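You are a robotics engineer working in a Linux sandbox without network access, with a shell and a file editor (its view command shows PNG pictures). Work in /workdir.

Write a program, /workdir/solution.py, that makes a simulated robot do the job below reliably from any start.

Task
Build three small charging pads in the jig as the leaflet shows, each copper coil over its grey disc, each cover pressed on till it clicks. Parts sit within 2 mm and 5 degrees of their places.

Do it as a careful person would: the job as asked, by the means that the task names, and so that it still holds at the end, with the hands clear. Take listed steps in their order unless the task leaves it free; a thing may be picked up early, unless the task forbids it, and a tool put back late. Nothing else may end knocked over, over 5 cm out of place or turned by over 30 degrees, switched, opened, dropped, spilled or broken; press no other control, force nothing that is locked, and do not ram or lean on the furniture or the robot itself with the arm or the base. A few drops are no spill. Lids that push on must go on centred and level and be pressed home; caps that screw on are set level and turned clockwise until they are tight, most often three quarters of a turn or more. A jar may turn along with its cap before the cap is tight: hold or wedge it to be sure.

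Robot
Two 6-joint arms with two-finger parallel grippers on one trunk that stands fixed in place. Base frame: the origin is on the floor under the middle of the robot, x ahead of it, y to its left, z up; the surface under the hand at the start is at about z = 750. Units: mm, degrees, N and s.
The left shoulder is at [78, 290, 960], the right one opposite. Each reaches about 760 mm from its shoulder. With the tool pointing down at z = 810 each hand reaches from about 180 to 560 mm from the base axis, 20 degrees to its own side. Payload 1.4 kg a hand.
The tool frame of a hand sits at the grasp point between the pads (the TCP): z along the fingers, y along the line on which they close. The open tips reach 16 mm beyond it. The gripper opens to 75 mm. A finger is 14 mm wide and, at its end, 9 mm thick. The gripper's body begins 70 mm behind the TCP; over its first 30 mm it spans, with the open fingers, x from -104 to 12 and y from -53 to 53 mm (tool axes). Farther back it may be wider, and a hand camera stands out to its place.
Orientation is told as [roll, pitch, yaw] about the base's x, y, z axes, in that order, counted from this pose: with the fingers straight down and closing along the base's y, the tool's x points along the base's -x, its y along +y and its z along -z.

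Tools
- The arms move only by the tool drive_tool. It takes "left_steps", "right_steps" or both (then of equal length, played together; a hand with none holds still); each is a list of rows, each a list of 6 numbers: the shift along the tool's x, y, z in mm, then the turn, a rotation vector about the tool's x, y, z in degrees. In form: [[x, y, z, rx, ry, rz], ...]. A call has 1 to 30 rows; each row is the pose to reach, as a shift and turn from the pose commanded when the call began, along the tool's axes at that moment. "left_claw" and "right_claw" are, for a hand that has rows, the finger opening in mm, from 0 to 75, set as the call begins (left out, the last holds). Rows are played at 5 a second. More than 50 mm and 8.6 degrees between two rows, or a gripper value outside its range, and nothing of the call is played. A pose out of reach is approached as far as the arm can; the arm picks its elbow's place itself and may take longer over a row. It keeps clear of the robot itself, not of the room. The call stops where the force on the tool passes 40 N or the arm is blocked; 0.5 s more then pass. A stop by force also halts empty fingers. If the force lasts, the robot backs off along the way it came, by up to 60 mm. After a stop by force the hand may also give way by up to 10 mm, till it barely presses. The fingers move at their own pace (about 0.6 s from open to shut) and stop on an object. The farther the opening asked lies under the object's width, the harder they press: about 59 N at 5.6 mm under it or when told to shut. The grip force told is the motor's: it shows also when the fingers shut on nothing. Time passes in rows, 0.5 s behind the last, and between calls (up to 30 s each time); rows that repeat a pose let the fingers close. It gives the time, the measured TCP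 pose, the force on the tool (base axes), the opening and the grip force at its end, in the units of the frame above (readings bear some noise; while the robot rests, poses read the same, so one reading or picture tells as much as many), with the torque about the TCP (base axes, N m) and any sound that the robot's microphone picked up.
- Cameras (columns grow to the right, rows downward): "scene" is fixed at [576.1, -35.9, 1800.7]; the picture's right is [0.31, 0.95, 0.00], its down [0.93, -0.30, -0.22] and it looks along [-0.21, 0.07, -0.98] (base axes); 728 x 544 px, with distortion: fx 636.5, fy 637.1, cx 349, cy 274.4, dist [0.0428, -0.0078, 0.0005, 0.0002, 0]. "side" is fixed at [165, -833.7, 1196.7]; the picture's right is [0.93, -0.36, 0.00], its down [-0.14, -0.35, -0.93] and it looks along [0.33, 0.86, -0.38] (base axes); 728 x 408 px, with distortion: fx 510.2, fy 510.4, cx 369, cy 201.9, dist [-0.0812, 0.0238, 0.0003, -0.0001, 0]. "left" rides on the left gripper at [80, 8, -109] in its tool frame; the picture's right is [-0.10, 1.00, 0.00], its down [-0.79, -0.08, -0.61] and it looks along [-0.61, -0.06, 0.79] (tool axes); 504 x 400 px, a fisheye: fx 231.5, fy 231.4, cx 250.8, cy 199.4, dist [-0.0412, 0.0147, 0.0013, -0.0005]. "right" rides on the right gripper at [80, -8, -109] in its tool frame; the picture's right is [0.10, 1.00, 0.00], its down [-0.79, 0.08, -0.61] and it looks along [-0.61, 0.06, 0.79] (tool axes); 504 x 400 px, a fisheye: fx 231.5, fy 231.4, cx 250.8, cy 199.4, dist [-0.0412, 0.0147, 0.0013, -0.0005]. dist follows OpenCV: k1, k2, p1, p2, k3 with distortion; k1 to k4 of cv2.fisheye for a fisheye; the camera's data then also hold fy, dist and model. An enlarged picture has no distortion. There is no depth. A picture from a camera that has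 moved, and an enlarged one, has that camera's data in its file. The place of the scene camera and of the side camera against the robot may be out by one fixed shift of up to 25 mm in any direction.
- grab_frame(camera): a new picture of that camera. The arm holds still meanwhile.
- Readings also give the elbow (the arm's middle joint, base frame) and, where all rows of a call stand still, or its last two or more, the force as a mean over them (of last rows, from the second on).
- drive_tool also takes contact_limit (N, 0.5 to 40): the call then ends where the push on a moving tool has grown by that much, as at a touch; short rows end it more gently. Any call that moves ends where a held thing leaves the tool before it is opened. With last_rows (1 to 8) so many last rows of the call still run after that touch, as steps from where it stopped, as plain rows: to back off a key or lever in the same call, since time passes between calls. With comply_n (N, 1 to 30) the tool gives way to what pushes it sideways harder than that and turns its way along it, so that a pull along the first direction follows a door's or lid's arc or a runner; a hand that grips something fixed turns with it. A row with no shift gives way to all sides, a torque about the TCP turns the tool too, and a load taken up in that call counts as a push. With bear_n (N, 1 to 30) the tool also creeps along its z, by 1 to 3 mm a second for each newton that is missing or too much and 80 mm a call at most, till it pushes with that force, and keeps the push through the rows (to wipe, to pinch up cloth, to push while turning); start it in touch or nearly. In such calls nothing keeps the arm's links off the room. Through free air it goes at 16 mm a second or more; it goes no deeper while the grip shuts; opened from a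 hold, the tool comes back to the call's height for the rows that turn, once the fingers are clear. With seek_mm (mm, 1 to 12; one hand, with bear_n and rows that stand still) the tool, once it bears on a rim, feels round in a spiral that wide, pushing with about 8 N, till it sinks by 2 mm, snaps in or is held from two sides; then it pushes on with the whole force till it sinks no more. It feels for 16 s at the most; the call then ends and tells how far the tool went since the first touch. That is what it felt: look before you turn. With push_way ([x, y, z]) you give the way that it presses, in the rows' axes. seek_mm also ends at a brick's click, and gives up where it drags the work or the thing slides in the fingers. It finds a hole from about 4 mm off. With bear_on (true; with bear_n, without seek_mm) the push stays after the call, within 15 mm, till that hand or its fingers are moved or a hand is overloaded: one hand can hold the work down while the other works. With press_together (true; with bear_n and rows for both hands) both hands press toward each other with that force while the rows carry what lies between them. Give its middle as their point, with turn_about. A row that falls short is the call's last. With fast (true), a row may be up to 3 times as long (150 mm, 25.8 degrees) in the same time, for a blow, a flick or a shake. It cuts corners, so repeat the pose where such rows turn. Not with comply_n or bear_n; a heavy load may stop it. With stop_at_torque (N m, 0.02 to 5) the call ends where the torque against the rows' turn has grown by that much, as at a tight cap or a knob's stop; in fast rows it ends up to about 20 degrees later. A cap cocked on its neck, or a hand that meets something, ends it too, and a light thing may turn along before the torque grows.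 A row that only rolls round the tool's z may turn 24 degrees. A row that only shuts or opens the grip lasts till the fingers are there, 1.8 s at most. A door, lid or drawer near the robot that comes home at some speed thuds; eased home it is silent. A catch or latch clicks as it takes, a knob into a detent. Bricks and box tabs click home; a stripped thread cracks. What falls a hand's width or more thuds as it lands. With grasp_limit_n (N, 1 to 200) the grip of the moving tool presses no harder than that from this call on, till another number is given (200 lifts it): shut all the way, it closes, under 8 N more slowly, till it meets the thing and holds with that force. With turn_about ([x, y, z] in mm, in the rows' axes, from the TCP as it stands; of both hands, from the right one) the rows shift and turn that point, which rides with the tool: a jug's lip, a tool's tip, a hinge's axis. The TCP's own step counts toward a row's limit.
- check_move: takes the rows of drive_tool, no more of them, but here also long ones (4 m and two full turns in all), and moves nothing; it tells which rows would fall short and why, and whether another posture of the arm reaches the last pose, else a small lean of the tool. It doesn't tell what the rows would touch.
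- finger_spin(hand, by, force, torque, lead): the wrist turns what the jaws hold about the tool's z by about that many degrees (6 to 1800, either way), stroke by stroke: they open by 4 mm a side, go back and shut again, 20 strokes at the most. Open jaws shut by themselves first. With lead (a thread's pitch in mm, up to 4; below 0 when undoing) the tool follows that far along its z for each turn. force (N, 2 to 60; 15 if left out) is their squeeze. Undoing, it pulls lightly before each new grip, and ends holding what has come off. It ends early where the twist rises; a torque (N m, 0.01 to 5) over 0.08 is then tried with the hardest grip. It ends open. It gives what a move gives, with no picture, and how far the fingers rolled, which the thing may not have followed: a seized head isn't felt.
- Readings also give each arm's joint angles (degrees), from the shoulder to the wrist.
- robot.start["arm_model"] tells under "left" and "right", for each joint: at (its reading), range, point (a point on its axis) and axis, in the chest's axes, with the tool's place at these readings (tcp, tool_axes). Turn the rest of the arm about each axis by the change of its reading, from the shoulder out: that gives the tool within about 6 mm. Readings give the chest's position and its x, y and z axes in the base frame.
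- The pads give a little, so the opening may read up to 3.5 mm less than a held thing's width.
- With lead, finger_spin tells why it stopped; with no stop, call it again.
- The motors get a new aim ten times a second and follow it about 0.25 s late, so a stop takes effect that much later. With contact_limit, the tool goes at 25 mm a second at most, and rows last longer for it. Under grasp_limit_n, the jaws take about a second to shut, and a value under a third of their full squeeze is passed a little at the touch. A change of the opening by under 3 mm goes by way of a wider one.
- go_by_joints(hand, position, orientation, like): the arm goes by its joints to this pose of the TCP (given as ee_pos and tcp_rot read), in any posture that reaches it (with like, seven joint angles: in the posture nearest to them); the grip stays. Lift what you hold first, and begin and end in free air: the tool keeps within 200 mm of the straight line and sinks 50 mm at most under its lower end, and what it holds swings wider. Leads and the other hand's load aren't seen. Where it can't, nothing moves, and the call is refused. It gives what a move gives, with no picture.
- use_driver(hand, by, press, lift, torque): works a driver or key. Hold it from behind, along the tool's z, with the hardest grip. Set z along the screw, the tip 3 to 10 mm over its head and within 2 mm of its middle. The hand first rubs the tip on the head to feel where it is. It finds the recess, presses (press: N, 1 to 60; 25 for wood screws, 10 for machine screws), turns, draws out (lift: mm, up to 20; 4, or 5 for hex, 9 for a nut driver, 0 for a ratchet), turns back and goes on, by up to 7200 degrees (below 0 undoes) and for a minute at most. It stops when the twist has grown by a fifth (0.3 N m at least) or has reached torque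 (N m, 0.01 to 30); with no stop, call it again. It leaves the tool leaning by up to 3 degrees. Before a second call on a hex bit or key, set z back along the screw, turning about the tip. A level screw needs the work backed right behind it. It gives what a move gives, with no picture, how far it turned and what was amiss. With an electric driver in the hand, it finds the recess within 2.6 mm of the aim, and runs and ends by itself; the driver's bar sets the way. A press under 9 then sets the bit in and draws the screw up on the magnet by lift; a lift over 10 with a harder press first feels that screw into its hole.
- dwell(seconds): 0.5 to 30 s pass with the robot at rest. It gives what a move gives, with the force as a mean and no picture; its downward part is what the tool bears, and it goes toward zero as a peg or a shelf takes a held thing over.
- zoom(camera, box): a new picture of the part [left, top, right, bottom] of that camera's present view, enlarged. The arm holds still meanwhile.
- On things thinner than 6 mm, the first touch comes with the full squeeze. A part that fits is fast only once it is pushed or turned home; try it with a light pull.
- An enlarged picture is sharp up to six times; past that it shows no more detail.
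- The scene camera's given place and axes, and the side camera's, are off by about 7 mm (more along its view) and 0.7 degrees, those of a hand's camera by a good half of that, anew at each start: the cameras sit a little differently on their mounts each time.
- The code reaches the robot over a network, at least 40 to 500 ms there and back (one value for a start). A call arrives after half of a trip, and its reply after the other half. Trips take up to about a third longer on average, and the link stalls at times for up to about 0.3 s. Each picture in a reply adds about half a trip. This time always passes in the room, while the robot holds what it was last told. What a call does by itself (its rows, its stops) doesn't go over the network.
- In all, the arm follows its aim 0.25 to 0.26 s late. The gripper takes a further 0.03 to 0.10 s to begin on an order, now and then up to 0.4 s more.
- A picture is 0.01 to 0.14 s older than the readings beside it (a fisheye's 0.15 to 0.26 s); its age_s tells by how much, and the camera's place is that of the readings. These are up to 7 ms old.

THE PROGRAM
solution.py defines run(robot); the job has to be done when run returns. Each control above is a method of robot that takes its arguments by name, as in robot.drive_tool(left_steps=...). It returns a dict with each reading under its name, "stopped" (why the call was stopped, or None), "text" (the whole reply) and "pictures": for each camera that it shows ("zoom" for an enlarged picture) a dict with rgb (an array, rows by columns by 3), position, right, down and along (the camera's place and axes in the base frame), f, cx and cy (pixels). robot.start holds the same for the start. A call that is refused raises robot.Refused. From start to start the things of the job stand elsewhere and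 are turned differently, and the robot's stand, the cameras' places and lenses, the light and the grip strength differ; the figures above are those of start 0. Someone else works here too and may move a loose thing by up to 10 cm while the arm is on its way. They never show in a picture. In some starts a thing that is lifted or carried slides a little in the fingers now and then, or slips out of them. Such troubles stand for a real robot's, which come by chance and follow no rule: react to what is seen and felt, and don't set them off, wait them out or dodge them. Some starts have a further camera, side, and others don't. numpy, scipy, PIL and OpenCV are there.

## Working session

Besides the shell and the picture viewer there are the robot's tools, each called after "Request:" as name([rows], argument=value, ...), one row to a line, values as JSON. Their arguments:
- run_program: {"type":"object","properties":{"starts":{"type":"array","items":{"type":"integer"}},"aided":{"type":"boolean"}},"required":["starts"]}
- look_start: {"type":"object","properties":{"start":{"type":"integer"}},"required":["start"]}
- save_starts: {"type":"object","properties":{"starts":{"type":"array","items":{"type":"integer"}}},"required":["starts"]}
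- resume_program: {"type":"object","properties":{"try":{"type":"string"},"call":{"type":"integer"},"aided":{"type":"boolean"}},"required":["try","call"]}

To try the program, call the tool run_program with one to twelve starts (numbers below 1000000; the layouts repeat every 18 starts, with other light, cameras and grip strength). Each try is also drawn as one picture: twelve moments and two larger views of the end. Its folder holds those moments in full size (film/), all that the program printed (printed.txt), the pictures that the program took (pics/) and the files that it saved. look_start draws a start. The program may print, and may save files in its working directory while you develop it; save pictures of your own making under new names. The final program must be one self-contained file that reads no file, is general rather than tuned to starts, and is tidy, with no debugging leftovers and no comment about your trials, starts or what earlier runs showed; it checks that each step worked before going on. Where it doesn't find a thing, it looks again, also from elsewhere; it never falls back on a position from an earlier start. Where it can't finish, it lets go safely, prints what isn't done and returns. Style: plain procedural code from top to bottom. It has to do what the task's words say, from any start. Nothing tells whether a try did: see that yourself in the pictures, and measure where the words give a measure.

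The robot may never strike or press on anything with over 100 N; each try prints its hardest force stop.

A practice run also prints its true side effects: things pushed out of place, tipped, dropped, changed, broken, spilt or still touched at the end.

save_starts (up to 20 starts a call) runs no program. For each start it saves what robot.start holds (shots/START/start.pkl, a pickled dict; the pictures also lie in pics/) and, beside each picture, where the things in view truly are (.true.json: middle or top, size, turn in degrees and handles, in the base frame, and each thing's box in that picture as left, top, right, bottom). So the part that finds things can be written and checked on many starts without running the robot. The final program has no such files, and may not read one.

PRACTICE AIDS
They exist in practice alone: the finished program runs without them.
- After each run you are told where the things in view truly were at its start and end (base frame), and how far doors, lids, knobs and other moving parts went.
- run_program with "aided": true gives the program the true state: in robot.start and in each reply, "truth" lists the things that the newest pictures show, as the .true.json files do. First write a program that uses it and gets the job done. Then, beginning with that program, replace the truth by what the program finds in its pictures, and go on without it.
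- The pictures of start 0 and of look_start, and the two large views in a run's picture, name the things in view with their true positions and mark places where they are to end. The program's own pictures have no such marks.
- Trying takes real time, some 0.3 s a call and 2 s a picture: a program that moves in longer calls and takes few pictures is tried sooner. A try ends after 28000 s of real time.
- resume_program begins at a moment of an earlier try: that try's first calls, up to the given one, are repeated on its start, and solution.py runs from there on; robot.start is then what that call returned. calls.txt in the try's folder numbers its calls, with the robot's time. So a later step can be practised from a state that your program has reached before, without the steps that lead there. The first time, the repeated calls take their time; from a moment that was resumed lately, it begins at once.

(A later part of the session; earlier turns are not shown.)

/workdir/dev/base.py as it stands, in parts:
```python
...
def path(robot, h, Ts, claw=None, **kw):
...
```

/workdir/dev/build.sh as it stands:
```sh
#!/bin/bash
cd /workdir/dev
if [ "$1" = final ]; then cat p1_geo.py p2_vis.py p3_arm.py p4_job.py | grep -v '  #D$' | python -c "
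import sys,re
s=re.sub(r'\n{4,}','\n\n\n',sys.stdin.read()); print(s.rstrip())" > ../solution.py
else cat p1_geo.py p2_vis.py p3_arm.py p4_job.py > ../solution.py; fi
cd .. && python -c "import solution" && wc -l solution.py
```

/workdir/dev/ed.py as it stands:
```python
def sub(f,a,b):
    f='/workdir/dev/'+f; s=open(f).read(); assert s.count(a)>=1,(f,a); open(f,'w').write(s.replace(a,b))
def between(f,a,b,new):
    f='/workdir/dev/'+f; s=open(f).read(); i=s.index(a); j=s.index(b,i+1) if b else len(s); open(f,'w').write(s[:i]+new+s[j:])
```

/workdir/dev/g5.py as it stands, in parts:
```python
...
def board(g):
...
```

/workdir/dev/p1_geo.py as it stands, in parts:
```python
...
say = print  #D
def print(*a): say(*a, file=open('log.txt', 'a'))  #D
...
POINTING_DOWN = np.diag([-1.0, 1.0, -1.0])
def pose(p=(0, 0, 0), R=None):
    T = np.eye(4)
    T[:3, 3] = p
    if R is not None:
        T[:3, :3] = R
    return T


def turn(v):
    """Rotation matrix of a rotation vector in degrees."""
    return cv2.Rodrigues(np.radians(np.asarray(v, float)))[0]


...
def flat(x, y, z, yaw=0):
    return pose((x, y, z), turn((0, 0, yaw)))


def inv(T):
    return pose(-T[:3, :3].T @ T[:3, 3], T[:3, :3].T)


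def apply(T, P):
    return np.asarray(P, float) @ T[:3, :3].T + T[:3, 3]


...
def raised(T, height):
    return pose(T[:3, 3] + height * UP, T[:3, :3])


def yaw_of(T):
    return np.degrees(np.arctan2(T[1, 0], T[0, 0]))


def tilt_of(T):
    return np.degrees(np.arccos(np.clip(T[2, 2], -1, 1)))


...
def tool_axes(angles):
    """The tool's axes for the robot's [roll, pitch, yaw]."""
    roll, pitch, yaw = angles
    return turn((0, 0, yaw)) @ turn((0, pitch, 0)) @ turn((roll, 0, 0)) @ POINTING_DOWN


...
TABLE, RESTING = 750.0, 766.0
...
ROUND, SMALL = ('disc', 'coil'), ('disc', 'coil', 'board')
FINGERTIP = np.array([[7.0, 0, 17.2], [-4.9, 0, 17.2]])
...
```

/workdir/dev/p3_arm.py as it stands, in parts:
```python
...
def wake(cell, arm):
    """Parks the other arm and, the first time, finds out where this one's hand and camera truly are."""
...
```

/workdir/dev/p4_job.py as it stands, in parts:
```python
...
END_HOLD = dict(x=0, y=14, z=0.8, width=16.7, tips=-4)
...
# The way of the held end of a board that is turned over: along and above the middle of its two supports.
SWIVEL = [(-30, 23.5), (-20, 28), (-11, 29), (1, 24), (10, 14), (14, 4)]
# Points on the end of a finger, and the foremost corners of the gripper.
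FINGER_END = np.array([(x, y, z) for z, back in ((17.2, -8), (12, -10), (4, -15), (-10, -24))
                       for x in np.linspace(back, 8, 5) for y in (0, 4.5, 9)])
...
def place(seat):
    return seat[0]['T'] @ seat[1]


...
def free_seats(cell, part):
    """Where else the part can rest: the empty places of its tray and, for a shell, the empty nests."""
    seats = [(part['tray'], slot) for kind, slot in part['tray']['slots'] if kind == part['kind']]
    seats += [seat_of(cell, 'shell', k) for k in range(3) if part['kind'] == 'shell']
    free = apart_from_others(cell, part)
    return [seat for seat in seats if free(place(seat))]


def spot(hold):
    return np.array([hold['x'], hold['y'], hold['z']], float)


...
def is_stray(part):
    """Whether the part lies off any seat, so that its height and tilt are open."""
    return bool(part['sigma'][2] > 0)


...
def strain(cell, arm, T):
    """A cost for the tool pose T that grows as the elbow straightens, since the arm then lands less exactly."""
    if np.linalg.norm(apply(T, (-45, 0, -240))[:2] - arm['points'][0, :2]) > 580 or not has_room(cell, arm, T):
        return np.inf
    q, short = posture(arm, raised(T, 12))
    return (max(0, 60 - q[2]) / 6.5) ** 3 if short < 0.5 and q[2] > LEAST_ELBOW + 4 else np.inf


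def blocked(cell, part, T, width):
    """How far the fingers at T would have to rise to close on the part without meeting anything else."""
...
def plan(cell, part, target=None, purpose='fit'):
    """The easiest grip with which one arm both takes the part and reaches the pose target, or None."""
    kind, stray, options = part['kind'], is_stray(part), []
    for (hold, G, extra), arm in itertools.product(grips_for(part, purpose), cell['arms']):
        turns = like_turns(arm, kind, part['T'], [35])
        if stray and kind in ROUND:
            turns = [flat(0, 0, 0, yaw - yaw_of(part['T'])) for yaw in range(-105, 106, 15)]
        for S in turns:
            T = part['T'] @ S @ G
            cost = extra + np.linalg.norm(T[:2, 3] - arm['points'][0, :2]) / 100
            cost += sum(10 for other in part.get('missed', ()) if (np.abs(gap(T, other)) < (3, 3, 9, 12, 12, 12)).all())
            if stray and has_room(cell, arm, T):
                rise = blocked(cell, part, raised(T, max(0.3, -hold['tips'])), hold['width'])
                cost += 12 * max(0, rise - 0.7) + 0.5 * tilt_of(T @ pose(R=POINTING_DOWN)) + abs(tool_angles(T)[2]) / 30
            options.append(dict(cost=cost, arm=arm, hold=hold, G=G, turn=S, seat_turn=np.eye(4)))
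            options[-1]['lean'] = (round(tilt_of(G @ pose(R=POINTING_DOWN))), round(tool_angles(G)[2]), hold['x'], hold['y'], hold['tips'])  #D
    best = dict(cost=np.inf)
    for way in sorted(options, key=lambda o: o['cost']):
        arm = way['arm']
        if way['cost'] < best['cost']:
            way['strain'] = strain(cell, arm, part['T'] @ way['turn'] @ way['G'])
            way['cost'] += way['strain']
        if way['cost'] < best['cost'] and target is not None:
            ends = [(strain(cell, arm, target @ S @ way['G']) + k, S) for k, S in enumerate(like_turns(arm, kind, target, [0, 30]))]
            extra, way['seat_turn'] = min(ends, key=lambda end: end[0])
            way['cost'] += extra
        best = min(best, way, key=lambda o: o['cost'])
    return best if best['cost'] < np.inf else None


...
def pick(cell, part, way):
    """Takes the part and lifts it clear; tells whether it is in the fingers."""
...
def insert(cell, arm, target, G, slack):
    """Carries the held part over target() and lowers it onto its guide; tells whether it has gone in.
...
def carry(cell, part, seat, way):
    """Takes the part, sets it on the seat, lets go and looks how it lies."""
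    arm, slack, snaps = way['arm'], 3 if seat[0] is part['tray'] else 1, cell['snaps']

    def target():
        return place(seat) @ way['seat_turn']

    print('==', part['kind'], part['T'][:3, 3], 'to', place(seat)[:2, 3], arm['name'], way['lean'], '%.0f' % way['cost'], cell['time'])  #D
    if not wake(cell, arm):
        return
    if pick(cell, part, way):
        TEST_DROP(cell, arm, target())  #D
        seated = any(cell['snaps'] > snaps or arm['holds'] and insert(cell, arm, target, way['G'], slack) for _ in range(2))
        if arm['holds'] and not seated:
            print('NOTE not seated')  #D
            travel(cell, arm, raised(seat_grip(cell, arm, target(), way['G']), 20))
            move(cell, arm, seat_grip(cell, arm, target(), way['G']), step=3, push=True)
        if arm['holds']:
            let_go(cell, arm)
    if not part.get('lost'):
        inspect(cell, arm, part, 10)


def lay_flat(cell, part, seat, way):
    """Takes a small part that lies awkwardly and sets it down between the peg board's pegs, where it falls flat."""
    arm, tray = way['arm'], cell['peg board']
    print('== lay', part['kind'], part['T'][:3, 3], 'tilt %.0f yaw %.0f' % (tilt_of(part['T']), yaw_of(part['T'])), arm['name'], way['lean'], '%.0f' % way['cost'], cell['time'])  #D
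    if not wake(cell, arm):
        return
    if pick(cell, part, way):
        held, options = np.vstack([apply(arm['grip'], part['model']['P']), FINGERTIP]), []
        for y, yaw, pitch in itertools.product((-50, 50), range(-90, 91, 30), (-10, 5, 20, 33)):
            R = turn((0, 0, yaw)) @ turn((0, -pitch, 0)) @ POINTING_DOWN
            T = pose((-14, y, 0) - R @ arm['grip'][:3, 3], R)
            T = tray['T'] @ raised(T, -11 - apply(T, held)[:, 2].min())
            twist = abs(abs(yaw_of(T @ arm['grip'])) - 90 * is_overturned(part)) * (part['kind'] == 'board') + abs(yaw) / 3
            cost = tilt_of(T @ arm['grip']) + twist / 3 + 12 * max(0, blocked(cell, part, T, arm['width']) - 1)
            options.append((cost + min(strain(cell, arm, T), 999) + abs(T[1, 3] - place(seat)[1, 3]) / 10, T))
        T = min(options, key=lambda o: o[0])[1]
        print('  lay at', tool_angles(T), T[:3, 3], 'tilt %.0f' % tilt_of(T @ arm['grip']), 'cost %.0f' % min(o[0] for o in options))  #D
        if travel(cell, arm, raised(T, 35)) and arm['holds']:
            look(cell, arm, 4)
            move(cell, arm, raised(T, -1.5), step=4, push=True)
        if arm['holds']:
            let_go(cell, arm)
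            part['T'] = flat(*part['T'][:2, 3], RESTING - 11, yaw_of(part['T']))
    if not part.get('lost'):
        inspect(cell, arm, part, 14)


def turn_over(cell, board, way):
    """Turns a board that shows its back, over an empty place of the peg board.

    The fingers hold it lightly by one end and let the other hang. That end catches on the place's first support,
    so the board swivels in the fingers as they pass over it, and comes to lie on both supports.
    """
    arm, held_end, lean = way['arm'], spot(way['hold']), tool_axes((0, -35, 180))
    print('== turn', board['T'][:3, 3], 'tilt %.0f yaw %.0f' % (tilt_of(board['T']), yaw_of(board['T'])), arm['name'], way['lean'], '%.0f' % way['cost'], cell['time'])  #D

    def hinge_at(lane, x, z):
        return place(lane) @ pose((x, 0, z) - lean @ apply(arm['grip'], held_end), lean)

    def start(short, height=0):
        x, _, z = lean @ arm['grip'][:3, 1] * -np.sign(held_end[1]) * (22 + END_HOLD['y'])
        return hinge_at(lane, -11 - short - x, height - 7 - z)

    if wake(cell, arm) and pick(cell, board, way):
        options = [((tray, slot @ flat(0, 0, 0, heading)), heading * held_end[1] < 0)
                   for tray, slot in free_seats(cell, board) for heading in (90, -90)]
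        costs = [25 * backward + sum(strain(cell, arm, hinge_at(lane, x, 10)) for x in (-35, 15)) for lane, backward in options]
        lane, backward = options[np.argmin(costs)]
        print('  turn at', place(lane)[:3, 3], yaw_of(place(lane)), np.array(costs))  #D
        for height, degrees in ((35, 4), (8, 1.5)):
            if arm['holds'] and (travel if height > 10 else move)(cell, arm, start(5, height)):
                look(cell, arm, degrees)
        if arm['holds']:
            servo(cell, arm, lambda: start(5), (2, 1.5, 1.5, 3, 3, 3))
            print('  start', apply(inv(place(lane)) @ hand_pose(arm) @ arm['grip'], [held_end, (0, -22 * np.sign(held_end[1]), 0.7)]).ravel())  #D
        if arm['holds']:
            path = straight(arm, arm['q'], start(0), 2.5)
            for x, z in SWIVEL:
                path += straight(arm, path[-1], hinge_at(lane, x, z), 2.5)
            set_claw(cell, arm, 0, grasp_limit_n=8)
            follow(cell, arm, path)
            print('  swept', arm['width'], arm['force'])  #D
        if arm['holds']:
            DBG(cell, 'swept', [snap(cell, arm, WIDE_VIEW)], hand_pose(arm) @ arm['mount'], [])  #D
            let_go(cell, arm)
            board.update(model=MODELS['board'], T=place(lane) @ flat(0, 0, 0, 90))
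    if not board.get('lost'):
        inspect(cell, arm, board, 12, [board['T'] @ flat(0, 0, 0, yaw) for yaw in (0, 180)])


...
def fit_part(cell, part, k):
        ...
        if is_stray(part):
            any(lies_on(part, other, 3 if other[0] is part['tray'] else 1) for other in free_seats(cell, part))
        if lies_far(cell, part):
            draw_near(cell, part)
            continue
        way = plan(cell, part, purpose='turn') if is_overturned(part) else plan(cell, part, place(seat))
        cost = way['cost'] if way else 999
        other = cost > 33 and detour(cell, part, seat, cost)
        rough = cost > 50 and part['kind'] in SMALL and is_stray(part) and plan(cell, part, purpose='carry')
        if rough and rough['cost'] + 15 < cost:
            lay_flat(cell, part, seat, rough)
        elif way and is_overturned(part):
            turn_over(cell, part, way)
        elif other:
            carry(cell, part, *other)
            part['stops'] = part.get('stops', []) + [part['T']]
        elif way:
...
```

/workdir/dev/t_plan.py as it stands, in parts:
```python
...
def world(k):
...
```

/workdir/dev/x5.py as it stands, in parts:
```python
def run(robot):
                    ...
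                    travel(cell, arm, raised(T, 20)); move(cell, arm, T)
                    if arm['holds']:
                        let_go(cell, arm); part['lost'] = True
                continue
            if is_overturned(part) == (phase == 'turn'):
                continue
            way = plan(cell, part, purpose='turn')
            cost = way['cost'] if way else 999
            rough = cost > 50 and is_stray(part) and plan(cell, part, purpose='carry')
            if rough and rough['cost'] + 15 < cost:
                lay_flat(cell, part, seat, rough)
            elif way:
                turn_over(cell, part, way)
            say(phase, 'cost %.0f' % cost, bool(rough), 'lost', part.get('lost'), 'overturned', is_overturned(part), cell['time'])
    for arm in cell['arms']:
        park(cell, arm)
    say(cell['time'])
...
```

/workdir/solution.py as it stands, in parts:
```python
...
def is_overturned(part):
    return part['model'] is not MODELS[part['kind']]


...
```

```bash
cd /workdir/dev; cat > /tmp/e4.py <<'E'
import sys; sys.path.insert(0,'/workdir/dev')
from ed import *
P='p4_job.py'
sub(P,'''        best = min(best, way, key=lambda o: o['cost'])
''','''        if way['cost'] < best['cost'] and purpose == 'turn':
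            ends = [(strain(cell, arm, lane @ pose((15, 0, 5), SWIVEL_LEAN)) + 25 * (yaw_of(lane) * way['hold']['y'] < 0), lane)
                    for lane in (place(seat) @ flat(0, 0, 0, yaw) for seat in free_seats(cell, part) for yaw in (90, -90))]
            extra, way['lane'] = min(ends, key=lambda end: end[0], default=(np.inf, None))
            way['cost'] += extra
        best = min(best, way, key=lambda o: o['cost'])
''')
sub(P,"(10, 14), (14, 4)]\n","(10, 14), (14, 4)]\nSWIVEL_LEAN = tool_axes((0, -35, 180))\n")
between(P,"    arm, held_end, lean = way['arm']","        for height, degrees in",'''    arm, lane, held_end = way['arm'], way['lane'], spot(way['hold'])
    print('== turn', board['T'][:3, 3], 'tilt %.0f yaw %.0f' % (tilt_of(board['T']), yaw_of(board['T'])), arm['name'], way['lean'], '%.0f' % way['cost'], 'at', lane[:2, 3], yaw_of(lane), cell['time'])  #D
    lane = inv(board['tray']['T']) @ lane

    def hinge_at(x, z):
        return board['tray']['T'] @ lane @ pose((x, 0, z) - SWIVEL_LEAN @ apply(arm['grip'], held_end), SWIVEL_LEAN)

    def start(short, height=0):
        x, _, z = SWIVEL_LEAN @ arm['grip'][:3, 1] * -np.sign(held_end[1]) * (22 + END_HOLD['y'])
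        return hinge_at(-11 - short - x, height - 7 - z)

    if wake(cell, arm) and pick(cell, board, way):
''')
sub(P,"hinge_at(lane, x, z), 2.5)","hinge_at(x, z), 2.5)")
sub(P,"apply(inv(place(lane)) @","apply(inv(board['tray']['T'] @ lane) @")
sub(P,"T=place(lane) @ flat(0, 0, 0, 90))","T=board['tray']['T'] @ lane @ flat(0, 0, 0, 90))")
between(P,"        held, options = np.vstack([apply(arm['grip']","        T = min(options, key=lambda o: o[0])[1]\n        print('  lay at'",'''        held, options = np.vstack([apply(arm['grip'], part['model']['P']), FINGERTIP]), []
        for y, yaw, pitch in itertools.product((-150, -50, 50, 150), range(-90, 91, 30), (-10, 5, 20, 33)):
            R = turn((0, 0, yaw)) @ turn((0, -pitch, 0)) @ POINTING_DOWN
            T = pose((-14, y, 0) - R @ arm['grip'][:3, 3], R)
            T = tray['T'] @ raised(T, -11 - apply(T, held)[:, 2].min())
            cost = tilt_of(T @ arm['grip']) + abs(yaw) / 9 + 12 * max(0, blocked(cell, part, T, arm['width']) - 1)
            options.append((cost + min(strain(cell, arm, T), 999), T))
        options = [(cost + onward(T @ arm['grip']), T) for cost, T in options if cost < min(o[0] for o in options) + 45]
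''')
sub(P,'''    if not wake(cell, arm):
        return
    if pick(cell, part, way):
        held, options''','''
    def laid(T):
        return flat(*T[:2, 3], RESTING - 11, yaw_of(T))

    def onward(T):
        if is_overturned(part):
            return (plan(cell, dict(part, T=laid(T)), purpose='turn') or dict(cost=200))['cost']
        return abs(yaw_of(T)) / 3 * (part['kind'] == 'board') + abs(T[1, 3] - place(seat)[1, 3]) / 10

    if wake(cell, arm) and pick(cell, part, way):
        held, options''')
sub(P,"part['T'] = flat(*part['T'][:2, 3], RESTING - 11, yaw_of(part['T']))","part['T'] = laid(part['T'])")
sub(P,"        rough = cost > 50 and part['kind'] in SMALL and is_stray(part) and plan","        rough = cost > 50 and part['kind'] in SMALL and is_stray(part) and plan")
E
python /tmp/e4.py; ./build.sh; sed -i "s/rough = cost > 50 and is_stray(part) and/rough = cost > 50 and/" x5.py; cat p1_geo.py p2_vis.py p3_arm.py p4_job.py x5.py > ../solution.py; sed -n '/^def lay_flat/,/^def TEST_DROP/p' p4_job.py; cat > t_turn.py <<'E'
from t_plan import *
for k in map(int,sys.argv[1:]):
    cell=world(k)
    for a in cell['arms']: a['q']=a['zero']
    s=''; t=time.time()
    for b in [b for b in cell['bodies'] if b['kind']=='board']:
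        s+=' |'
        for y in (-150,-50,50,150):
            T0=b['T']; sg=b['sigma']; b['T']=cell['peg board']['T']@flat(-14,y,-11); b['sigma']=np.ones(6)
            w=plan(cell,b,purpose='turn'); b['T']=T0; b['sigma']=sg
            s+=' %s%.0f'%(w['arm']['name'][0],w['cost']) if w else ' -'
    say(k,cell['peg board']['T'][:2,3].round(),s,'%.2fs'%((time.time()-t)/12))
E
OMP_NUM_THREADS=1 python t_turn.py 0 1 3 5 9 11 13 16
```

```text
1815 solution.py
def lay_flat(cell, part, seat, way):
    """Takes a small part that lies awkwardly and sets it down between the peg board's pegs, where it falls flat."""
    arm, tray = way['arm'], cell['peg board']
    print('== lay', part['kind'], part['T'][:3, 3], 'tilt %.0f yaw %.0f' % (tilt_of(part['T']), yaw_of(part['T'])), arm['name'], way['lean'], '%.0f' % way['cost'], cell['time'])  #D

    def laid(T):
        return flat(*T[:2, 3], RESTING - 11, yaw_of(T))

    def onward(T):
        if is_overturned(part):
            return (plan(cell, dict(part, T=laid(T)), purpose='turn') or dict(cost=200))['cost']
        return abs(yaw_of(T)) / 3 * (part['kind'] == 'board') + abs(T[1, 3] - place(seat)[1, 3]) / 10

    if wake(cell, arm) and pick(cell, part, way):
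        held, options = np.vstack([apply(arm['grip'], part['model']['P']), FINGERTIP]), []
        for y, yaw, pitch in itertools.product((-150, -50, 50, 150), range(-90, 91, 30), (-10, 5, 20, 33)):
            R = turn((0, 0, yaw)) @ turn((0, -pitch, 0)) @ POINTING_DOWN
            T = pose((-14, y, 0) - R @ arm['grip'][:3, 3], R)
            T = tray['T'] @ raised(T, -11 - apply(T, held)[:, 2].min())
            cost = tilt_of(T @ arm['grip']) + abs(yaw) / 9 + 12 * max(0, blocked(cell, part, T, arm['width']) - 1)
            options.append((cost + min(strain(cell, arm, T), 999), T))
        options = [(cost + onward(T @ arm['grip']), T) for cost, T in options if cost < min(o[0] for o in options) + 45]
        T = min(options, key=lambda o: o[0])[1]
        print('  lay at', tool_angles(T), T[:3, 3], 'tilt %.0f' % tilt_of(T @ arm['grip']), 'cost %.0f' % min(o[0] for o in options))  #D
        if travel(cell, arm, raised(T, 35)) and arm['holds']:
            look(cell, arm, 4)
            move(cell, arm, raised(T, -1.5), step=4, push=True)
        if arm['holds']:
            let_go(cell, arm)
            part['T'] = laid(part['T'])
    if not part.get('lost'):
        inspect(cell, arm, part, 14)


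def turn_over(cell, board, way):
    """Turns a board that shows its back, over an empty place of the peg board.

    The fingers hold it lightly by one end and let the other hang. That end catches on the place's first support,
    so the board swivels in the fingers as they pass over it, and comes to lie on both supports.
    """
    arm, lane, held_end = way['arm'], way['lane'], spot(way['hold'])
    print('== turn', board['T'][:3, 3], 'tilt %.0f yaw %.0f' % (tilt_of(board['T']), yaw_of(board['T'])), arm['name'], way['lean'], '%.0f' % way['cost'], 'at', lane[:2, 3], yaw_of(lane), cell['time'])  #D
    lane = inv(board['tray']['T']) @ lane

    def hinge_at(x, z):
        return board['tray']['T'] @ lane @ pose((x, 0, z) - SWIVEL_LEAN @ apply(arm['grip'], held_end), SWIVEL_LEAN)

    def start(short, height=0):
        x, _, z = SWIVEL_LEAN @ arm['grip'][:3, 1] * -np.sign(held_end[1]) * (22 + END_HOLD['y'])
        return hinge_at(-11 - short - x, height - 7 - z)

    if wake(cell, arm) and pick(cell, board, way):
        for height, degrees in ((35, 4), (8, 1.5)):
            if arm['holds'] and (travel if height > 10 else move)(cell, arm, start(5, height)):
                look(cell, arm, degrees)
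        if arm['holds']:
            servo(cell, arm, lambda: start(5), (2, 1.5, 1.5, 3, 3, 3))
            print('  start', apply(inv(board['tray']['T'] @ lane) @ hand_pose(arm) @ arm['grip'], [held_end, (0, -22 * np.sign(held_end[1]), 0.7)]).ravel())  #D
        if arm['holds']:
            path = straight(arm, arm['q'], start(0), 2.5)
            for x, z in SWIVEL:
                path += straight(arm, path[-1], hinge_at(x, z), 2.5)
            set_claw(cell, arm, 0, grasp_limit_n=8)
            follow(cell, arm, path)
            print('  swept', arm['width'], arm['force'])  #D
        if arm['holds']:
            DBG(cell, 'swept', [snap(cell, arm, WIDE_VIEW)], hand_pose(arm) @ arm['mount'], [])  #D
            let_go(cell, arm)
            board.update(model=MODELS['board'], T=board['tray']['T'] @ lane @ flat(0, 0, 0, 90))
    if not board.get('lost'):
        inspect(cell, arm, board, 12, [board['T'] @ flat(0, 0, 0, yaw) for yaw in (0, 180)])


def TEST_DROP(cell, arm, target):  #D
0 [498. -14.]  | r16 r20 l17 l20 | r16 r20 l17 l20 | r16 r17 l17 l20 0.09s
1 [556.   5.]  | - - l17 l17 | r17 r17 l25 l17 | r17 r17 l78 l70 0.09s
3 [561.  25.]  | - - l17 l21 | r17 r40 l17 l21 | r17 r22 l37 l41 0.10s
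5 [510. -45.]  | r16 r16 - l16 | r16 r16 - l16 | r16 r16 - l32 0.10s
9 [503. -61.]  | r16 r16 - l21 | r16 r16 - l21 | r16 r16 - l53 0.10s
11 [516.  99.]  | - l157 l16 l16 | r17 l157 l16 l16 | r17 l157 l16 l16 0.11s
13 [560. -60.]  | r17 r17 r185 l17 | r17 r17 r185 l23 | r17 r17 r185 - 0.10s
16 [564. -68.]  | r17 r17 r187 l17 | r17 r17 r187 l36 | r17 r17 r187 - 0.10s
```

```bash
cd /workdir/dev; cat > /tmp/e5.py <<'E'
import sys; sys.path.insert(0,'/workdir/dev')
from ed import *
P='p4_job.py'
sub(P,'''            ends = [(strain(cell, arm, lane @ pose((15, 0, 5), SWIVEL_LEAN)) + 25 * (yaw_of(lane) * way['hold']['y'] < 0), lane)
                    for lane in (place(seat) @ flat(0, 0, 0, yaw) for seat in free_seats(cell, part) for yaw in (90, -90))]
''','''            lanes = [(tray, slot @ flat(0, 0, 0, yaw)) for tray, slot in free_seats(cell, part) for yaw in (90, -90)]
            ends = [(strain(cell, arm, place(lane) @ pose((15, 0, 5), SWIVEL_LEAN))
                     + 25 * (yaw_of(lane[1]) * way['hold']['y'] < 0), lane) for lane in lanes]
''')
sub(P,"    lane = inv(board['tray']['T']) @ lane\n","")
sub(P,"board['tray']['T'] @ lane","place(lane)")
sub(P,"'at', lane[:2, 3], yaw_of(lane),","'at', place(lane)[:2, 3], yaw_of(lane[1]),")
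sub(P,'''
    def laid(T):
        return flat(*T[:2, 3], RESTING - 11, yaw_of(T))

    def onward(T):
        if is_overturned(part):
            return (plan(cell, dict(part, T=laid(T)), purpose='turn') or dict(cost=200))['cost']
''','''
    def take_to_lie_under(T):
        part['T'] = flat(*T[:2, 3], RESTING - 11, yaw_of(T))

    def onward(T):
        take_to_lie_under(T)
        if is_overturned(part):
            return (plan(cell, part, purpose='turn') or dict(cost=200))['cost']
''')
sub(P,"part['T'] = laid(part['T'])","take_to_lie_under(part['T'])")
E
python /tmp/e5.py; ./build.sh;  cat p1_geo.py p2_vis.py p3_arm.py p4_job.py x5.py > ../solution.py; OMP_NUM_THREADS=1 python t_turn.py 1
```

```text
1816 solution.py
1 [556.   5.]  | - - l17 l17 | r17 r17 l25 l17 | r17 r17 l78 l70 0.10s
```

Request:
run_program(starts=[0,1,4,9], aided=true)

```text
start 0: the program ran to its end; ended at 810 s after 328 calls; force stops 0; side effects: none; picture: runs/030_start0/film.png
truly, at the start (base frame, mm): bottom shell middle [365.0, 333.0, 771.0], turned -4.0 degrees; ferrite disc middle [526.0, 177.0, 767.0], turned -90.0 degrees; copper coil middle [528.0, -51.0, 767.0], turned -90.0 degrees; circuit board middle [450.0, 86.0, 768.0], turned -90.0 degrees; bottom shell middle [465.0, 326.0, 771.0], turned -4.0 degrees; ferrite disc middle [527.0, 101.0, 767.0], turned -90.0 degrees; copper coil middle [529.0, -127.0, 767.0], turned -90.0 degrees; circuit board middle [451.0, -14.0, 768.0], turned -90.0 degrees; bottom shell middle [565.0, 320.0, 771.0], turned -4.0 degrees; ferrite disc middle [527.0, 25.0, 767.0], turned -90.0 degrees; copper coil middle [529.0, -203.0, 767.0], turned -90.0 degrees; circuit board middle [452.0, -114.0, 768.0],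 turned -90.0 degrees; top cover middle [364.0, -322.0, 771.0], turned -4.0 degrees; top cover middle [463.0, -329.0, 771.0], turned -4.0 degrees; top cover middle [563.0, -336.0, 771.0], turned -4.0 degrees; peg board middle [498.0, -14.0, 761.0], turned -90.0 degrees
truly, at the end (base frame, mm): bottom shell middle [365.0, 333.0, 771.0], turned -4.0 degrees; ferrite disc middle [537.0, 177.0, 770.0], turned -98.0 degrees; copper coil middle [515.0, -47.0, 767.0], turned -94.0 degrees; circuit board middle [452.0, 95.0, 765.0], turned -6.0 degrees; bottom shell middle [465.0, 326.0, 771.0], turned -4.0 degrees; ferrite disc middle [531.0, 101.0, 770.0], turned -100.0 degrees; copper coil middle [511.0, -122.0, 767.0], turned -94.0 degrees; circuit board middle [487.0, -101.0, 766.0], turned -75.0 degrees; bottom shell middle [565.0, 320.0, 771.0], turned -4.0 degrees; ferrite disc middle [521.0, 29.0, 767.0], turned -94.0 degrees; copper coil middle [505.0, -198.0, 767.0], turned -94.0 degrees; circuit board middle [434.0, -109.0, 768.0], turned -79.0 degrees; top cover middle [364.0, -322.0, 771.0], turned -4.0 degrees; top cover middle [463.0, -329.0, 771.0], turned -4.0 degrees; top cover middle [563.0, -336.0, 771.0], turned -4.0 degrees; post cap middle [325.0, 445.0, 757.0], turned -90.0 degrees
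turn cost 4 False lost True overturned False 107.1
back cost 136 True lost True overturned True 329.8
back cost 15 False lost True overturned True 401.9
back cost 340 True lost True overturned True 510.7
turn cost 51 True lost False overturned False 597.0
turn cost 51 True lost False overturned False 645.0
turn cost 51 True lost False overturned False 708.6
810.2

start 1: the program ran to its end; ended at 540 s after 221 calls; force stops 0; side effects: none; picture: runs/030_start1/film.png
truly, at the start (base frame, mm): bottom shell middle [389.0, 327.0, 771.0], turned -6.0 degrees; ferrite disc middle [588.0, 194.0, 767.0], turned -90.0 degrees; copper coil middle [586.0, -34.0, 767.0], turned -90.0 degrees; circuit board middle [510.0, 105.0, 768.0], turned -90.0 degrees; bottom shell middle [488.0, 317.0, 771.0], turned -6.0 degrees; ferrite disc middle [587.0, 118.0, 767.0], turned -90.0 degrees; copper coil middle [585.0, -110.0, 767.0], turned -90.0 degrees; circuit board middle [509.0, 5.0, 768.0], turned -90.0 degrees; bottom shell middle [588.0, 307.0, 771.0], turned -6.0 degrees; ferrite disc middle [586.0, 42.0, 767.0], turned -90.0 degrees; copper coil middle [585.0, -186.0, 767.0], turned -90.0 degrees; circuit board middle [508.0, -95.0, 768.0], turned -90.0 degrees; top cover middle [411.0, -331.0, 771.0], turned 8.0 degrees; top cover middle [510.0, -316.0, 771.0], turned 8.0 degrees; top cover middle [609.0, -302.0, 771.0], turned 8.0 degrees; shell board middle [489.0, 323.0, 758.0], turned -96.0 degrees
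truly, at the end (base frame, mm): bottom shell middle [389.0, 327.0, 771.0], turned -6.0 degrees; ferrite disc middle [588.0, 195.0, 767.0], turned -90.0 degrees; copper coil middle [586.0, -33.0, 767.0], turned -90.0 degrees; circuit board middle [510.0, 106.0, 767.0], turned -90.0 degrees; bottom shell middle [488.0, 317.0, 771.0], turned -6.0 degrees; ferrite disc middle [587.0, 119.0, 767.0], turned -90.0 degrees; copper coil middle [585.0, -109.0, 767.0], turned -90.0 degrees; circuit board middle [490.0, 46.0, 756.0], turned -104.0 degrees; bottom shell middle [588.0, 307.0, 771.0], turned -6.0 degrees; ferrite disc middle [587.0, 43.0, 767.0], turned -90.0 degrees; copper coil middle [585.0, -185.0, 767.0], turned -90.0 degrees; circuit board middle [508.0, -95.0, 768.0], turned -90.0 degrees; top cover middle [411.0, -331.0, 771.0], turned 8.0 degrees; top cover middle [510.0, -316.0, 771.0], turned 8.0 degrees; top cover middle [609.0, -302.0, 771.0], turned 8.0 degrees; post cap middle [375.0, 445.0, 757.0], turned -90.0 degrees
turn cost 5 False lost True overturned False 120.4
not found
turn cost 5 False lost True overturned False 379.3
540.4

start 4: the program ran to its end; ended at 765 s after 264 calls; force stops 0; side effects: none; picture: runs/030_start4/film.png
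truly, at the start (base frame, mm): bottom shell middle [299.0, 305.0, 771.0], turned -3.0 degrees; ferrite disc middle [493.0, 192.0, 767.0], turned -89.0 degrees; copper coil middle [495.0, -36.0, 767.0], turned -89.0 degrees; circuit board middle [417.0, 101.0, 768.0], turned -89.0 degrees; bottom shell middle [399.0, 300.0, 771.0], turned -3.0 degrees; ferrite disc middle [494.0, 116.0, 767.0], turned -89.0 degrees; copper coil middle [496.0, -112.0, 767.0], turned -89.0 degrees; circuit board middle [418.0, 1.0, 768.0], turned -89.0 degrees; bottom shell middle [499.0, 295.0, 771.0], turned -3.0 degrees; ferrite disc middle [494.0, 40.0, 767.0], turned -89.0 degrees; copper coil middle [497.0, -188.0, 767.0], turned -89.0 degrees; circuit board middle [419.0, -99.0, 768.0], turned -89.0 degrees; top cover middle [264.0, -307.0, 771.0], turned -1.0 degrees; top cover middle [364.0, -308.0, 771.0], turned -1.0 degrees; top cover middle [464.0, -309.0, 771.0], turned -1.0 degrees; shell board middle [399.0, 307.0, 758.0], turned -93.0 degrees
truly, at the end (base frame, mm): bottom shell middle [299.0, 305.0, 771.0], turned -3.0 degrees; ferrite disc middle [493.0, 192.0, 767.0], turned -89.0 degrees; copper coil middle [496.0, -36.0, 767.0], turned -89.0 degrees; circuit board middle [453.0, 51.0, 757.0], turned 31.0 degrees; bottom shell middle [399.0, 300.0, 771.0], turned -3.0 degrees; ferrite disc middle [494.0, 116.0, 767.0], turned -89.0 degrees; copper coil middle [497.0, -112.0, 767.0], turned -89.0 degrees; circuit board middle [308.0, 425.0, 751.0], turned -77.0 degrees; bottom shell middle [499.0, 295.0, 771.0], turned -3.0 degrees; ferrite disc middle [495.0, 40.0, 767.0], turned -89.0 degrees; copper coil middle [497.0, -188.0, 767.0], turned -89.0 degrees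; circuit board middle [420.0, -99.0, 768.0], turned -89.0 degrees; top cover middle [264.0, -307.0, 771.0], turned -1.0 degrees; top cover middle [364.0, -308.0, 771.0], turned -1.0 degrees; top cover middle [464.0, -309.0, 771.0], turned -1.0 degrees; post cap middle [275.0, 445.0, 757.0], turned -90.0 degrees
turn cost 4 False lost False overturned True 127.3
back cost 14 False lost True overturned True 280.4
back cost 18 False lost True overturned True 351.1
back cost 18 False lost True overturned True 464.2
back cost 87 True lost False overturned True 564.1
turn cost 46 False lost True overturned False 584.1
not found
764.9

start 9: the program ran to its end; ended at 588 s after 261 calls; force stops 0; side effects: none; picture: runs/030_start9/film.png
truly, at the start (base frame, mm): bottom shell middle [360.0, 282.0, 771.0], turned 2.0 degrees; ferrite disc middle [532.0, 129.0, 767.0], turned -89.0 degrees; copper coil middle [534.0, -99.0, 767.0], turned -89.0 degrees; circuit board middle [455.0, 39.0, 768.0], turned -89.0 degrees; bottom shell middle [460.0, 286.0, 771.0], turned 2.0 degrees; ferrite disc middle [532.0, 53.0, 767.0], turned -89.0 degrees; copper coil middle [534.0, -175.0, 767.0], turned -89.0 degrees; circuit board middle [456.0, -61.0, 768.0], turned -89.0 degrees; bottom shell middle [560.0, 289.0, 771.0], turned 2.0 degrees; ferrite disc middle [533.0, -23.0, 767.0], turned -89.0 degrees; copper coil middle [535.0, -251.0, 767.0], turned -89.0 degrees; circuit board middle [457.0, -161.0, 768.0], turned -89.0 degrees; top cover middle [310.0, -370.0, 771.0], turned 0.0 degrees; top cover middle [410.0, -370.0, 771.0], turned 0.0 degrees; top cover middle [510.0, -371.0, 771.0], turned 0.0 degrees; post cap middle [325.0, 395.0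, 757.0], turned -90.0 degrees
truly, at the end (base frame, mm): bottom shell middle [360.0, 282.0, 771.0], turned 2.0 degrees; ferrite disc middle [533.0, 129.0, 767.0], turned -89.0 degrees; copper coil middle [534.0, -99.0, 767.0], turned -90.0 degrees; circuit board middle [455.0, 0.0, 758.0], turned 90.0 degrees; bottom shell middle [460.0, 286.0, 771.0], turned 2.0 degrees; ferrite disc middle [532.0, 53.0, 767.0], turned -90.0 degrees; copper coil middle [534.0, -175.0, 767.0], turned -90.0 degrees; circuit board middle [455.0, 48.0, 778.0], turned -88.0 degrees; bottom shell middle [560.0, 289.0, 771.0], turned 2.0 degrees; ferrite disc middle [533.0, -23.0, 767.0], turned -90.0 degrees; copper coil middle [535.0, -251.0, 767.0], turned -90.0 degrees; circuit board middle [457.0, -161.0, 768.0], turned -90.0 degrees; top cover middle [310.0, -370.0, 771.0], turned 0.0 degrees; top cover middle [410.0, -370.0, 771.0], turned 0.0 degrees; top cover middle [510.0, -371.0, 771.0], turned 0.0 degrees; cover board middle [410.0, -371.0, 758.0], turned -90.0 degrees
turn cost 50 True lost False overturned False 101.8
turn cost 15 False lost False overturned False 151.0
turn cost 25 False lost True overturned False 217.3
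back cost 128 True lost True overturned True 303.2
back cost 292 True lost True overturned True 340.2
back cost 118 True lost True overturned True 394.5
back cost 291 True lost True overturned True 433.4
turn cost 5 False lost False overturned True 523.7
587.8
```

```bash
cd /workdir; for s in 0 1; do echo "--- $s"; grep -v -e '^   move' -e '^  look' -e 'jump miss' -e '^  servo' -e 'truth form' runs/030_start$s/log.txt | cut -c1-190 | head -75; done
```

```text
--- 0
survey peg board 0.56 [479.96 -31.5  766.  ] 1.0 [ 576.1   -35.9  1812.05] [0.8  0.43 0.45 0.46 0.42 0.44 0.44 0.52 0.54 0.53]
survey jig 0.61 [338.33 -29.09 766.  ] 0.5 [ 576.1   -35.9  1809.52] [0.61]
survey cover rack 0.74 [ 448.57 -347.52  766.  ] -3.4 [ 576.1   -35.9  1810.42] [0.71 0.74 0.75 0.77]
survey shell rack 0.49 [444.19 315.4  766.  ] -3.5 [ 576.1   -35.9  1814.34] [0.64 0.47 0.46 0.44]
mount right [-4.76  2.12  3.74 -0.04  0.01 -0.24] [0.72 0.72 0.72]
mount left [-0.42 -0.13  2.91 -0.28 -0.09  0.32] [0.72 0.72 0.72]
== turn [431.81  67.73 766.  ] tilt 0 yaw 1 left (15, 90, 0, 14, -4) 4 at [430.83  67.79] 90.0 45.4
  closed 16.8
      true circuit board [450, 86, 794] yaw -89.0 tilt 0
  grip vs plan [-1.05 -0.06  1.58  1.14 -1.27  0.32] width 16.8 tips 2.71
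      true circuit board [450, 58, 813] yaw 90.0 tilt 51
  NOTE grip changed [ 1.41 -0.03 -2.27  0.44  2.11  0.04] 0.51 0.59
      true circuit board [449, 57, 783] yaw 91.0 tilt 50
      true circuit board [449, 56, 775] yaw 91.0 tilt 51
  start [-38.91   0.37  19.63 -15.04   0.31  -7.32]
  swept 16.6 [ 0.5 -0.6  5.3]
      true circuit board [450, 77, 777] yaw -91.0 tilt 100
      true circuit board [450, 78, 777] yaw -90.0 tilt 103
  inspect [0.29 0.29 0.27 0.26 0.26 0.25 0.24 0.24 0.23 0.23 0.23] [  1.2  -15.18   0.25  -7.84  -6.8   -0.79] 
  tray peg board 0.52 [-0.39  0.04  0.    0.    0.    0.07]
  tray cover rack 0.75 [-0.02 -0.01  0.    0.    0.   -0.05]
  tray shell rack 0.51 [-0.08 -0.22  0.    0.    0.   -0.01]
NOTE lost board [431.32  67.8  766.  ]
  above [('0.14 0.79', [420.0, 65.0], 4), ('0.12 0.67', [433.0, 52.0], 0), ('0.14 0.46', [436.0, 70.0], 0)]
  view left [  0.    -0.   -32.04] [397.49  93.8  816.  ]
  inspect [0.34 0.27 0.25 0.25 0.24 0.24 0.23 0.23 0.23 0.21 0.1 ] [-43.11   2.06 -15.2   30.25  29.74 165.22] 
  tray peg board 0.50 [-0.01  0.01  0.   -0.    0.   -0.01]
  tray cover rack 0.75 [-0.02 -0.01  0.    0.    0.   -0.05]
  tray shell rack 0.51 [-0.08 -0.22  0.   -0.   -0.   -0.01]
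NOTE lost board [431.32  67.8  766.  ]
  above [('0.18 0.65', [430.0, 74.0], 2), ('0.12 0.68', [433.0, 52.0], 0)]
  view right [  0.   -10.    44.73] [392.32  21.85 816.  ]
  inspect [0.1] [ 1.39 -0.29 -0.75 -5.12 -4.28 -3.4 ] 
  tray peg board 0.51 [0.13 0.06 0.   0.   0.   0.  ]
  tray cover rack 0.75 [-0.02 -0.01  0.    0.    0.   -0.05]
  tray shell rack 0.51 [-0.08 -0.22  0.    0.   -0.   -0.01]
NOTE lost board [431.32  67.8  766.  ]
  above [('0.18 0.64', [430.0, 74.0], 1), ('0.12 0.68', [433.0, 52.0], 0)]
  view left [  0.    -0.   -82.04] [429.49 110.42 816.  ]
  inspect [0.34 0.33 0.33 0.3  0.3  0.3  0.28 0.26 0.24 0.22 0.22] [ 0.84 -5.81  8.33 -5.21  3.65 -3.04] 
  tray peg board 0.53 [-0.21  0.06  0.    0.    0.    0.04]
  tray cover rack 0.75 [-0.02 -0.01  0.   -0.   -0.   -0.05]
  tray shell rack 0.51 [-0.08 -0.22  0.   -0.   -0.   -0.01]
NOTE lost board [431.32  67.8  766.  ]
  above [('0.14 0.62', [430.0, 67.0], 2)]
  view left [-7.69 -6.41 18.39] [375.77  62.87 816.  ]
  inspect [0.51 0.5  0.49 0.49 0.49 0.45 0.44 0.41 0.37 0.25 0.09] [-54.21   3.55   6.29  62.87   2.77 166.26] BACK
NOTE found [377.11  71.35 772.29] yaw -2 tilt 41
  tray peg board 0.51 [ 0.07  0.16  0.   -0.    0.   -0.01]
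  tray cover rack 0.75 [-0.02 -0.01  0.    0.   -0.   -0.05]
  tray shell rack 0.48 [-0.11  0.29  0.    0.    0.    0.09]
NOTE lost board [381.44  70.77 766.  ]
  above [('0.14 0.78', [420.0, 65.0], 3), ('0.18 0.32', [436.0, 82.0], 1)]
  view left [  0.    -0.   -35.51] [349.26  98.77 816.  ]
  inspect [0.43 0.42 0.42 0.41 0.4  0.38 0.36 0.35 0.3  0.25 0.24 0.24 0.23] [ 0.22 -4.1  -1.45 -3.9  44.68 -4.  ] BACK
NOTE found [381.67  66.67 764.55] yaw -9 tilt 45
== lay board [381.67  66.67 764.55] tilt 45 yaw -9 left (30, 0, 4, 0, -2.2) 48 300.3
  feel False
  closed 1.0
  tray peg board 0.52 [ 0.33  0.15  0.    0.    0.   -0.06]
  tray cover rack 0.75 [-0.02 -0.01  0.    0.    0.   -0.05]
  tray shell rack 0.48 [-0.08  0.26  0.   -0.   -0.    0.08]
NOTE lost board [385.08  66.78 766.  ]
  above [('0.54 0.96 back', [435.0, 64.0], 2)]
  view left [  0.    -0.   -32.28] [400.81  89.72 816.  ]
      true ferrite disc [527, 177, 767] yaw -90.0 tilt 0
      true circuit board [454, 81, 766] yaw -93.0 tilt 180
      true ferrite disc [528, 25, 767] yaw -90.0 tilt 0
  inspect [0.57 0.42 0.29 0.29 0.26 0.26 0.26 0.23 0.23 0.22 0.21] [ 1.26 -1.04 -0.19  0.32 -0.46  0.83] BACK
NOTE found [435.78  62.53 765.81] yaw -2 tilt 1
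== turn [435.78  62.53 765.81] tilt 1 yaw -2 left (15, 90, 0, 14, -4) 15 at [431.19  67.8 ] 90.0 364.1
  feel True
  closed 18.3
      true ferrite disc [523, 181, 772] yaw -90.0 tilt 4
      true copper coil [524, -47, 770] yaw -90.0 tilt 4
--- 1
survey peg board 0.55 [558.78  -3.71 766.  ] -1.0 [ 452.4  -100.7  1801.63] [0.78 0.46 0.45 0.44 0.45 0.45 0.46 0.5  0.52 0.49]
survey jig 0.59 [408.59 -16.81 766.  ] -0.4 [ 452.4  -100.7  1802.87] [0.6]
survey cover rack 0.72 [ 509.55 -325.19  766.  ] 7.5 [ 452.4  -100.7  1802.47] [0.74 0.72 0.76 0.7 ]
survey shell rack 0.57 [494.42 316.18 766.  ] -6.0 [ 452.4  -100.7  1805.34] [0.71 0.53 0.53 0.55]
mount right [10.04 -0.46 -7.52 -0.12  0.64 -0.27] [0.67 0.67 0.67]
mount left [ 3.2  -3.89 -2.    0.16  0.05  0.23] [0.75 0.75 0.75]
== turn [513.74  97.2  766.  ] tilt 0 yaw -1 left (15, 90, 0, 14, -4) 5 at [512.94  97.19] 90.0 50.2
  closed 16.3
      true circuit board [507, 106, 792] yaw -91.0 tilt 0
  grip vs plan [-0.89  0.16  0.55  0.03 -1.51  0.32] width 16.3 tips 3.65
      true circuit board [511, 75, 814] yaw 89.0 tilt 55
      true circuit board [509, 76, 786] yaw 89.0 tilt 55
      true circuit board [509, 77, 776] yaw 89.0 tilt 55
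  start [-38.26   0.77  20.58 -16.98   0.73  -8.45]
  swept 16.5 [-3.1  0.3  4.1]
      true ferrite disc [588, 195, 767] yaw -90.0 tilt 0
      true copper coil [586, -33, 767] yaw -90.0 tilt 0
      true circuit board [509, 97, 777] yaw -92.0 tilt 101
      true ferrite disc [587, 119, 767] yaw -90.0 tilt 0
      true copper coil [585, -109, 767] yaw -90.0 tilt 0
      true ferrite disc [586, 43, 767] yaw -90.0 tilt 0
      true copper coil [585, -185, 767] yaw -90.0 tilt 0
  inspect [0.33 0.29 0.29 0.28 0.28 0.28 0.28 0.27 0.25 0.24 0.24] [ -0.72 -22.73   0.56   0.36  -3.09   0.31] 
  tray peg board 0.52 [-0.3  -0.22  0.    0.    0.    0.06]
  tray cover rack 0.71 [-0.02  0.07  0.    0.   -0.   -0.07]
  tray shell rack 0.57 [ 0.01  0.08  0.   -0.   -0.    0.03]
NOTE lost board [513.47  97.38 766.  ]
  above [('0.20 0.73', [518.0, 112.0], 2), ('0.10 0.82 back', [517.0, 9.0], 0), ('0.19 0.38', [513.0, 87.0], 0)]
  view left [  0.    -0.   -24.07] [476.63 118.72 816.  ]
  inspect [0.35 0.33 0.31 0.3  0.3  0.29 0.29 0.28 0.28 0.27 0.1 ] [ -61.94   -9.28   -5.49  -67.2     2.69 -165.61] 
  tray peg board 0.52 [ 0.1  -0.19  0.    0.    0.    0.01]
  tray cover rack 0.71 [-0.02  0.07  0.    0.   -0.   -0.07]
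  tray shell rack 0.57 [-0.06  0.22  0.    0.   -0.    0.18]
NOTE lost board [513.47  97.38 766.  ]
  above [('0.14 0.79', [502.0, 8.0], 1), ('0.22 0.52', [512.0, 102.0], 5), ('0.10 0.82', [500.0, -94.0], 1), ('0.05 0.82', [520.0, -93.0], 0)]
  view left [ 0.   -0.   25.93] [473.44  82.87 816.  ]
  inspect [0.1] [-3.44  3.06 -1.44  4.05  2.24 -1.44] 
  tray peg board 0.53 [ 0.09 -0.19  0.    0.    0.    0.02]
  tray cover rack 0.71 [-0.02  0.07  0.    0.   -0.   -0.07]
  tray shell rack 0.56 [-0.1   0.13  0.   -0.   -0.    0.19]
NOTE lost board [513.47  97.38 766.  ]
  above [('0.22 0.53', [512.0, 102.0], 5), ('0.11 0.81', [502.0, 8.0], 1), ('0.10 0.83', [500.0, -94.0], 0)]
  view left [  0.    -0.   -74.07] [506.14 139.32 816.  ]
  inspect [0.25 0.24 0.23 0.23 0.23 0.22 0.22 0.22 0.21 0.21 0.19] [   3.74  -23.4   -13.52    3.97  -86.67 -157.46] 
  tray peg board 0.53 [-0.09 -0.23  0.   -0.    0.    0.02]
  tray cover rack 0.71 [-0.02  0.07  0.    0.    0.   -0.07]
  tray shell rack 0.57 [-0.11  0.84  0.    0.   -0.    0.18]
NOTE lost board [513.47  97.38 766.  ]
  above [('0.19 0.73', [518.0, 112.0], 3), ('0.09 0.82 back', [518.0, 10.0], 1), ('0.15 0.34', [512.0, 88.0], 4)]
  view right [ 15.58 -12.7  -10.53] [441.06  85.04 816.  ]
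  inspect [0.12] [ 0.02 -1.11 -0.89 -3.01  5.67  2.35] 
== turn [512.13  -3.41 766.  ] tilt 0 yaw -1 left (15, 90, 0, 14, -4) 5 at [512.52  97.4 ] 90.0 265.8
  closed 16.7
      true circuit board [509, 103, 767] yaw -83.0 tilt 165
      true circuit board [509, 5, 792] yaw -93.0 tilt 3
  grip vs plan [-1.73  0.33  1.24  0.12  0.17  1.36] width 16.7 tips 2.38
      true circuit board [510, 78, 812] yaw 88.0 tilt 49
  NOTE grip changed [ 1.82 -0.12 -3.02  0.21  3.23 -0.36] 0.57 0.65
      true circuit board [510, 101, 771] yaw -85.0 tilt 141
      true circuit board [509, 76, 782] yaw 88.0 tilt 48
      true circuit board [510, 100, 771] yaw -85.0 tilt 137
      true circuit board [510, 71, 777] yaw 88.0 tilt 50
      true circuit board [510, 100, 771] yaw -85.0 tilt 136
      true circuit board [510, 71, 777] yaw 88.0 tilt 49
      true ferrite disc [587, 43, 767] yaw -90.0 tilt 0
      true circuit board [510, 101, 772] yaw -84.0 tilt 135
  start [-44.8   -0.18  20.68 -20.23  -0.82  -5.63]
  swept 16.8 [ 0.2 -0.5  2.7]
      true circuit board [511, 106, 768] yaw -94.0 tilt 170
      true circuit board [510, 95, 773] yaw -91.0 tilt 147
      true circuit board [510, 92, 769] yaw -81.0 tilt 163
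  inspect [0.28 0.28 0.25 0.23 0.22 0.22 0.21 0.21 0.21 0.2  0.18] [ 0.85 -4.78  3.39  0.48 -0.41  0.69] 
  tray peg board 0.53 [-0.31 -0.23  0.    0.    0.    0.08]
  tray cover rack 0.62 [-0.08  0.25  0.    0.    0.    0.07]
  tray shell rack 0.57 [-0.03  1.04  0.    0.   -0.    0.17]
```

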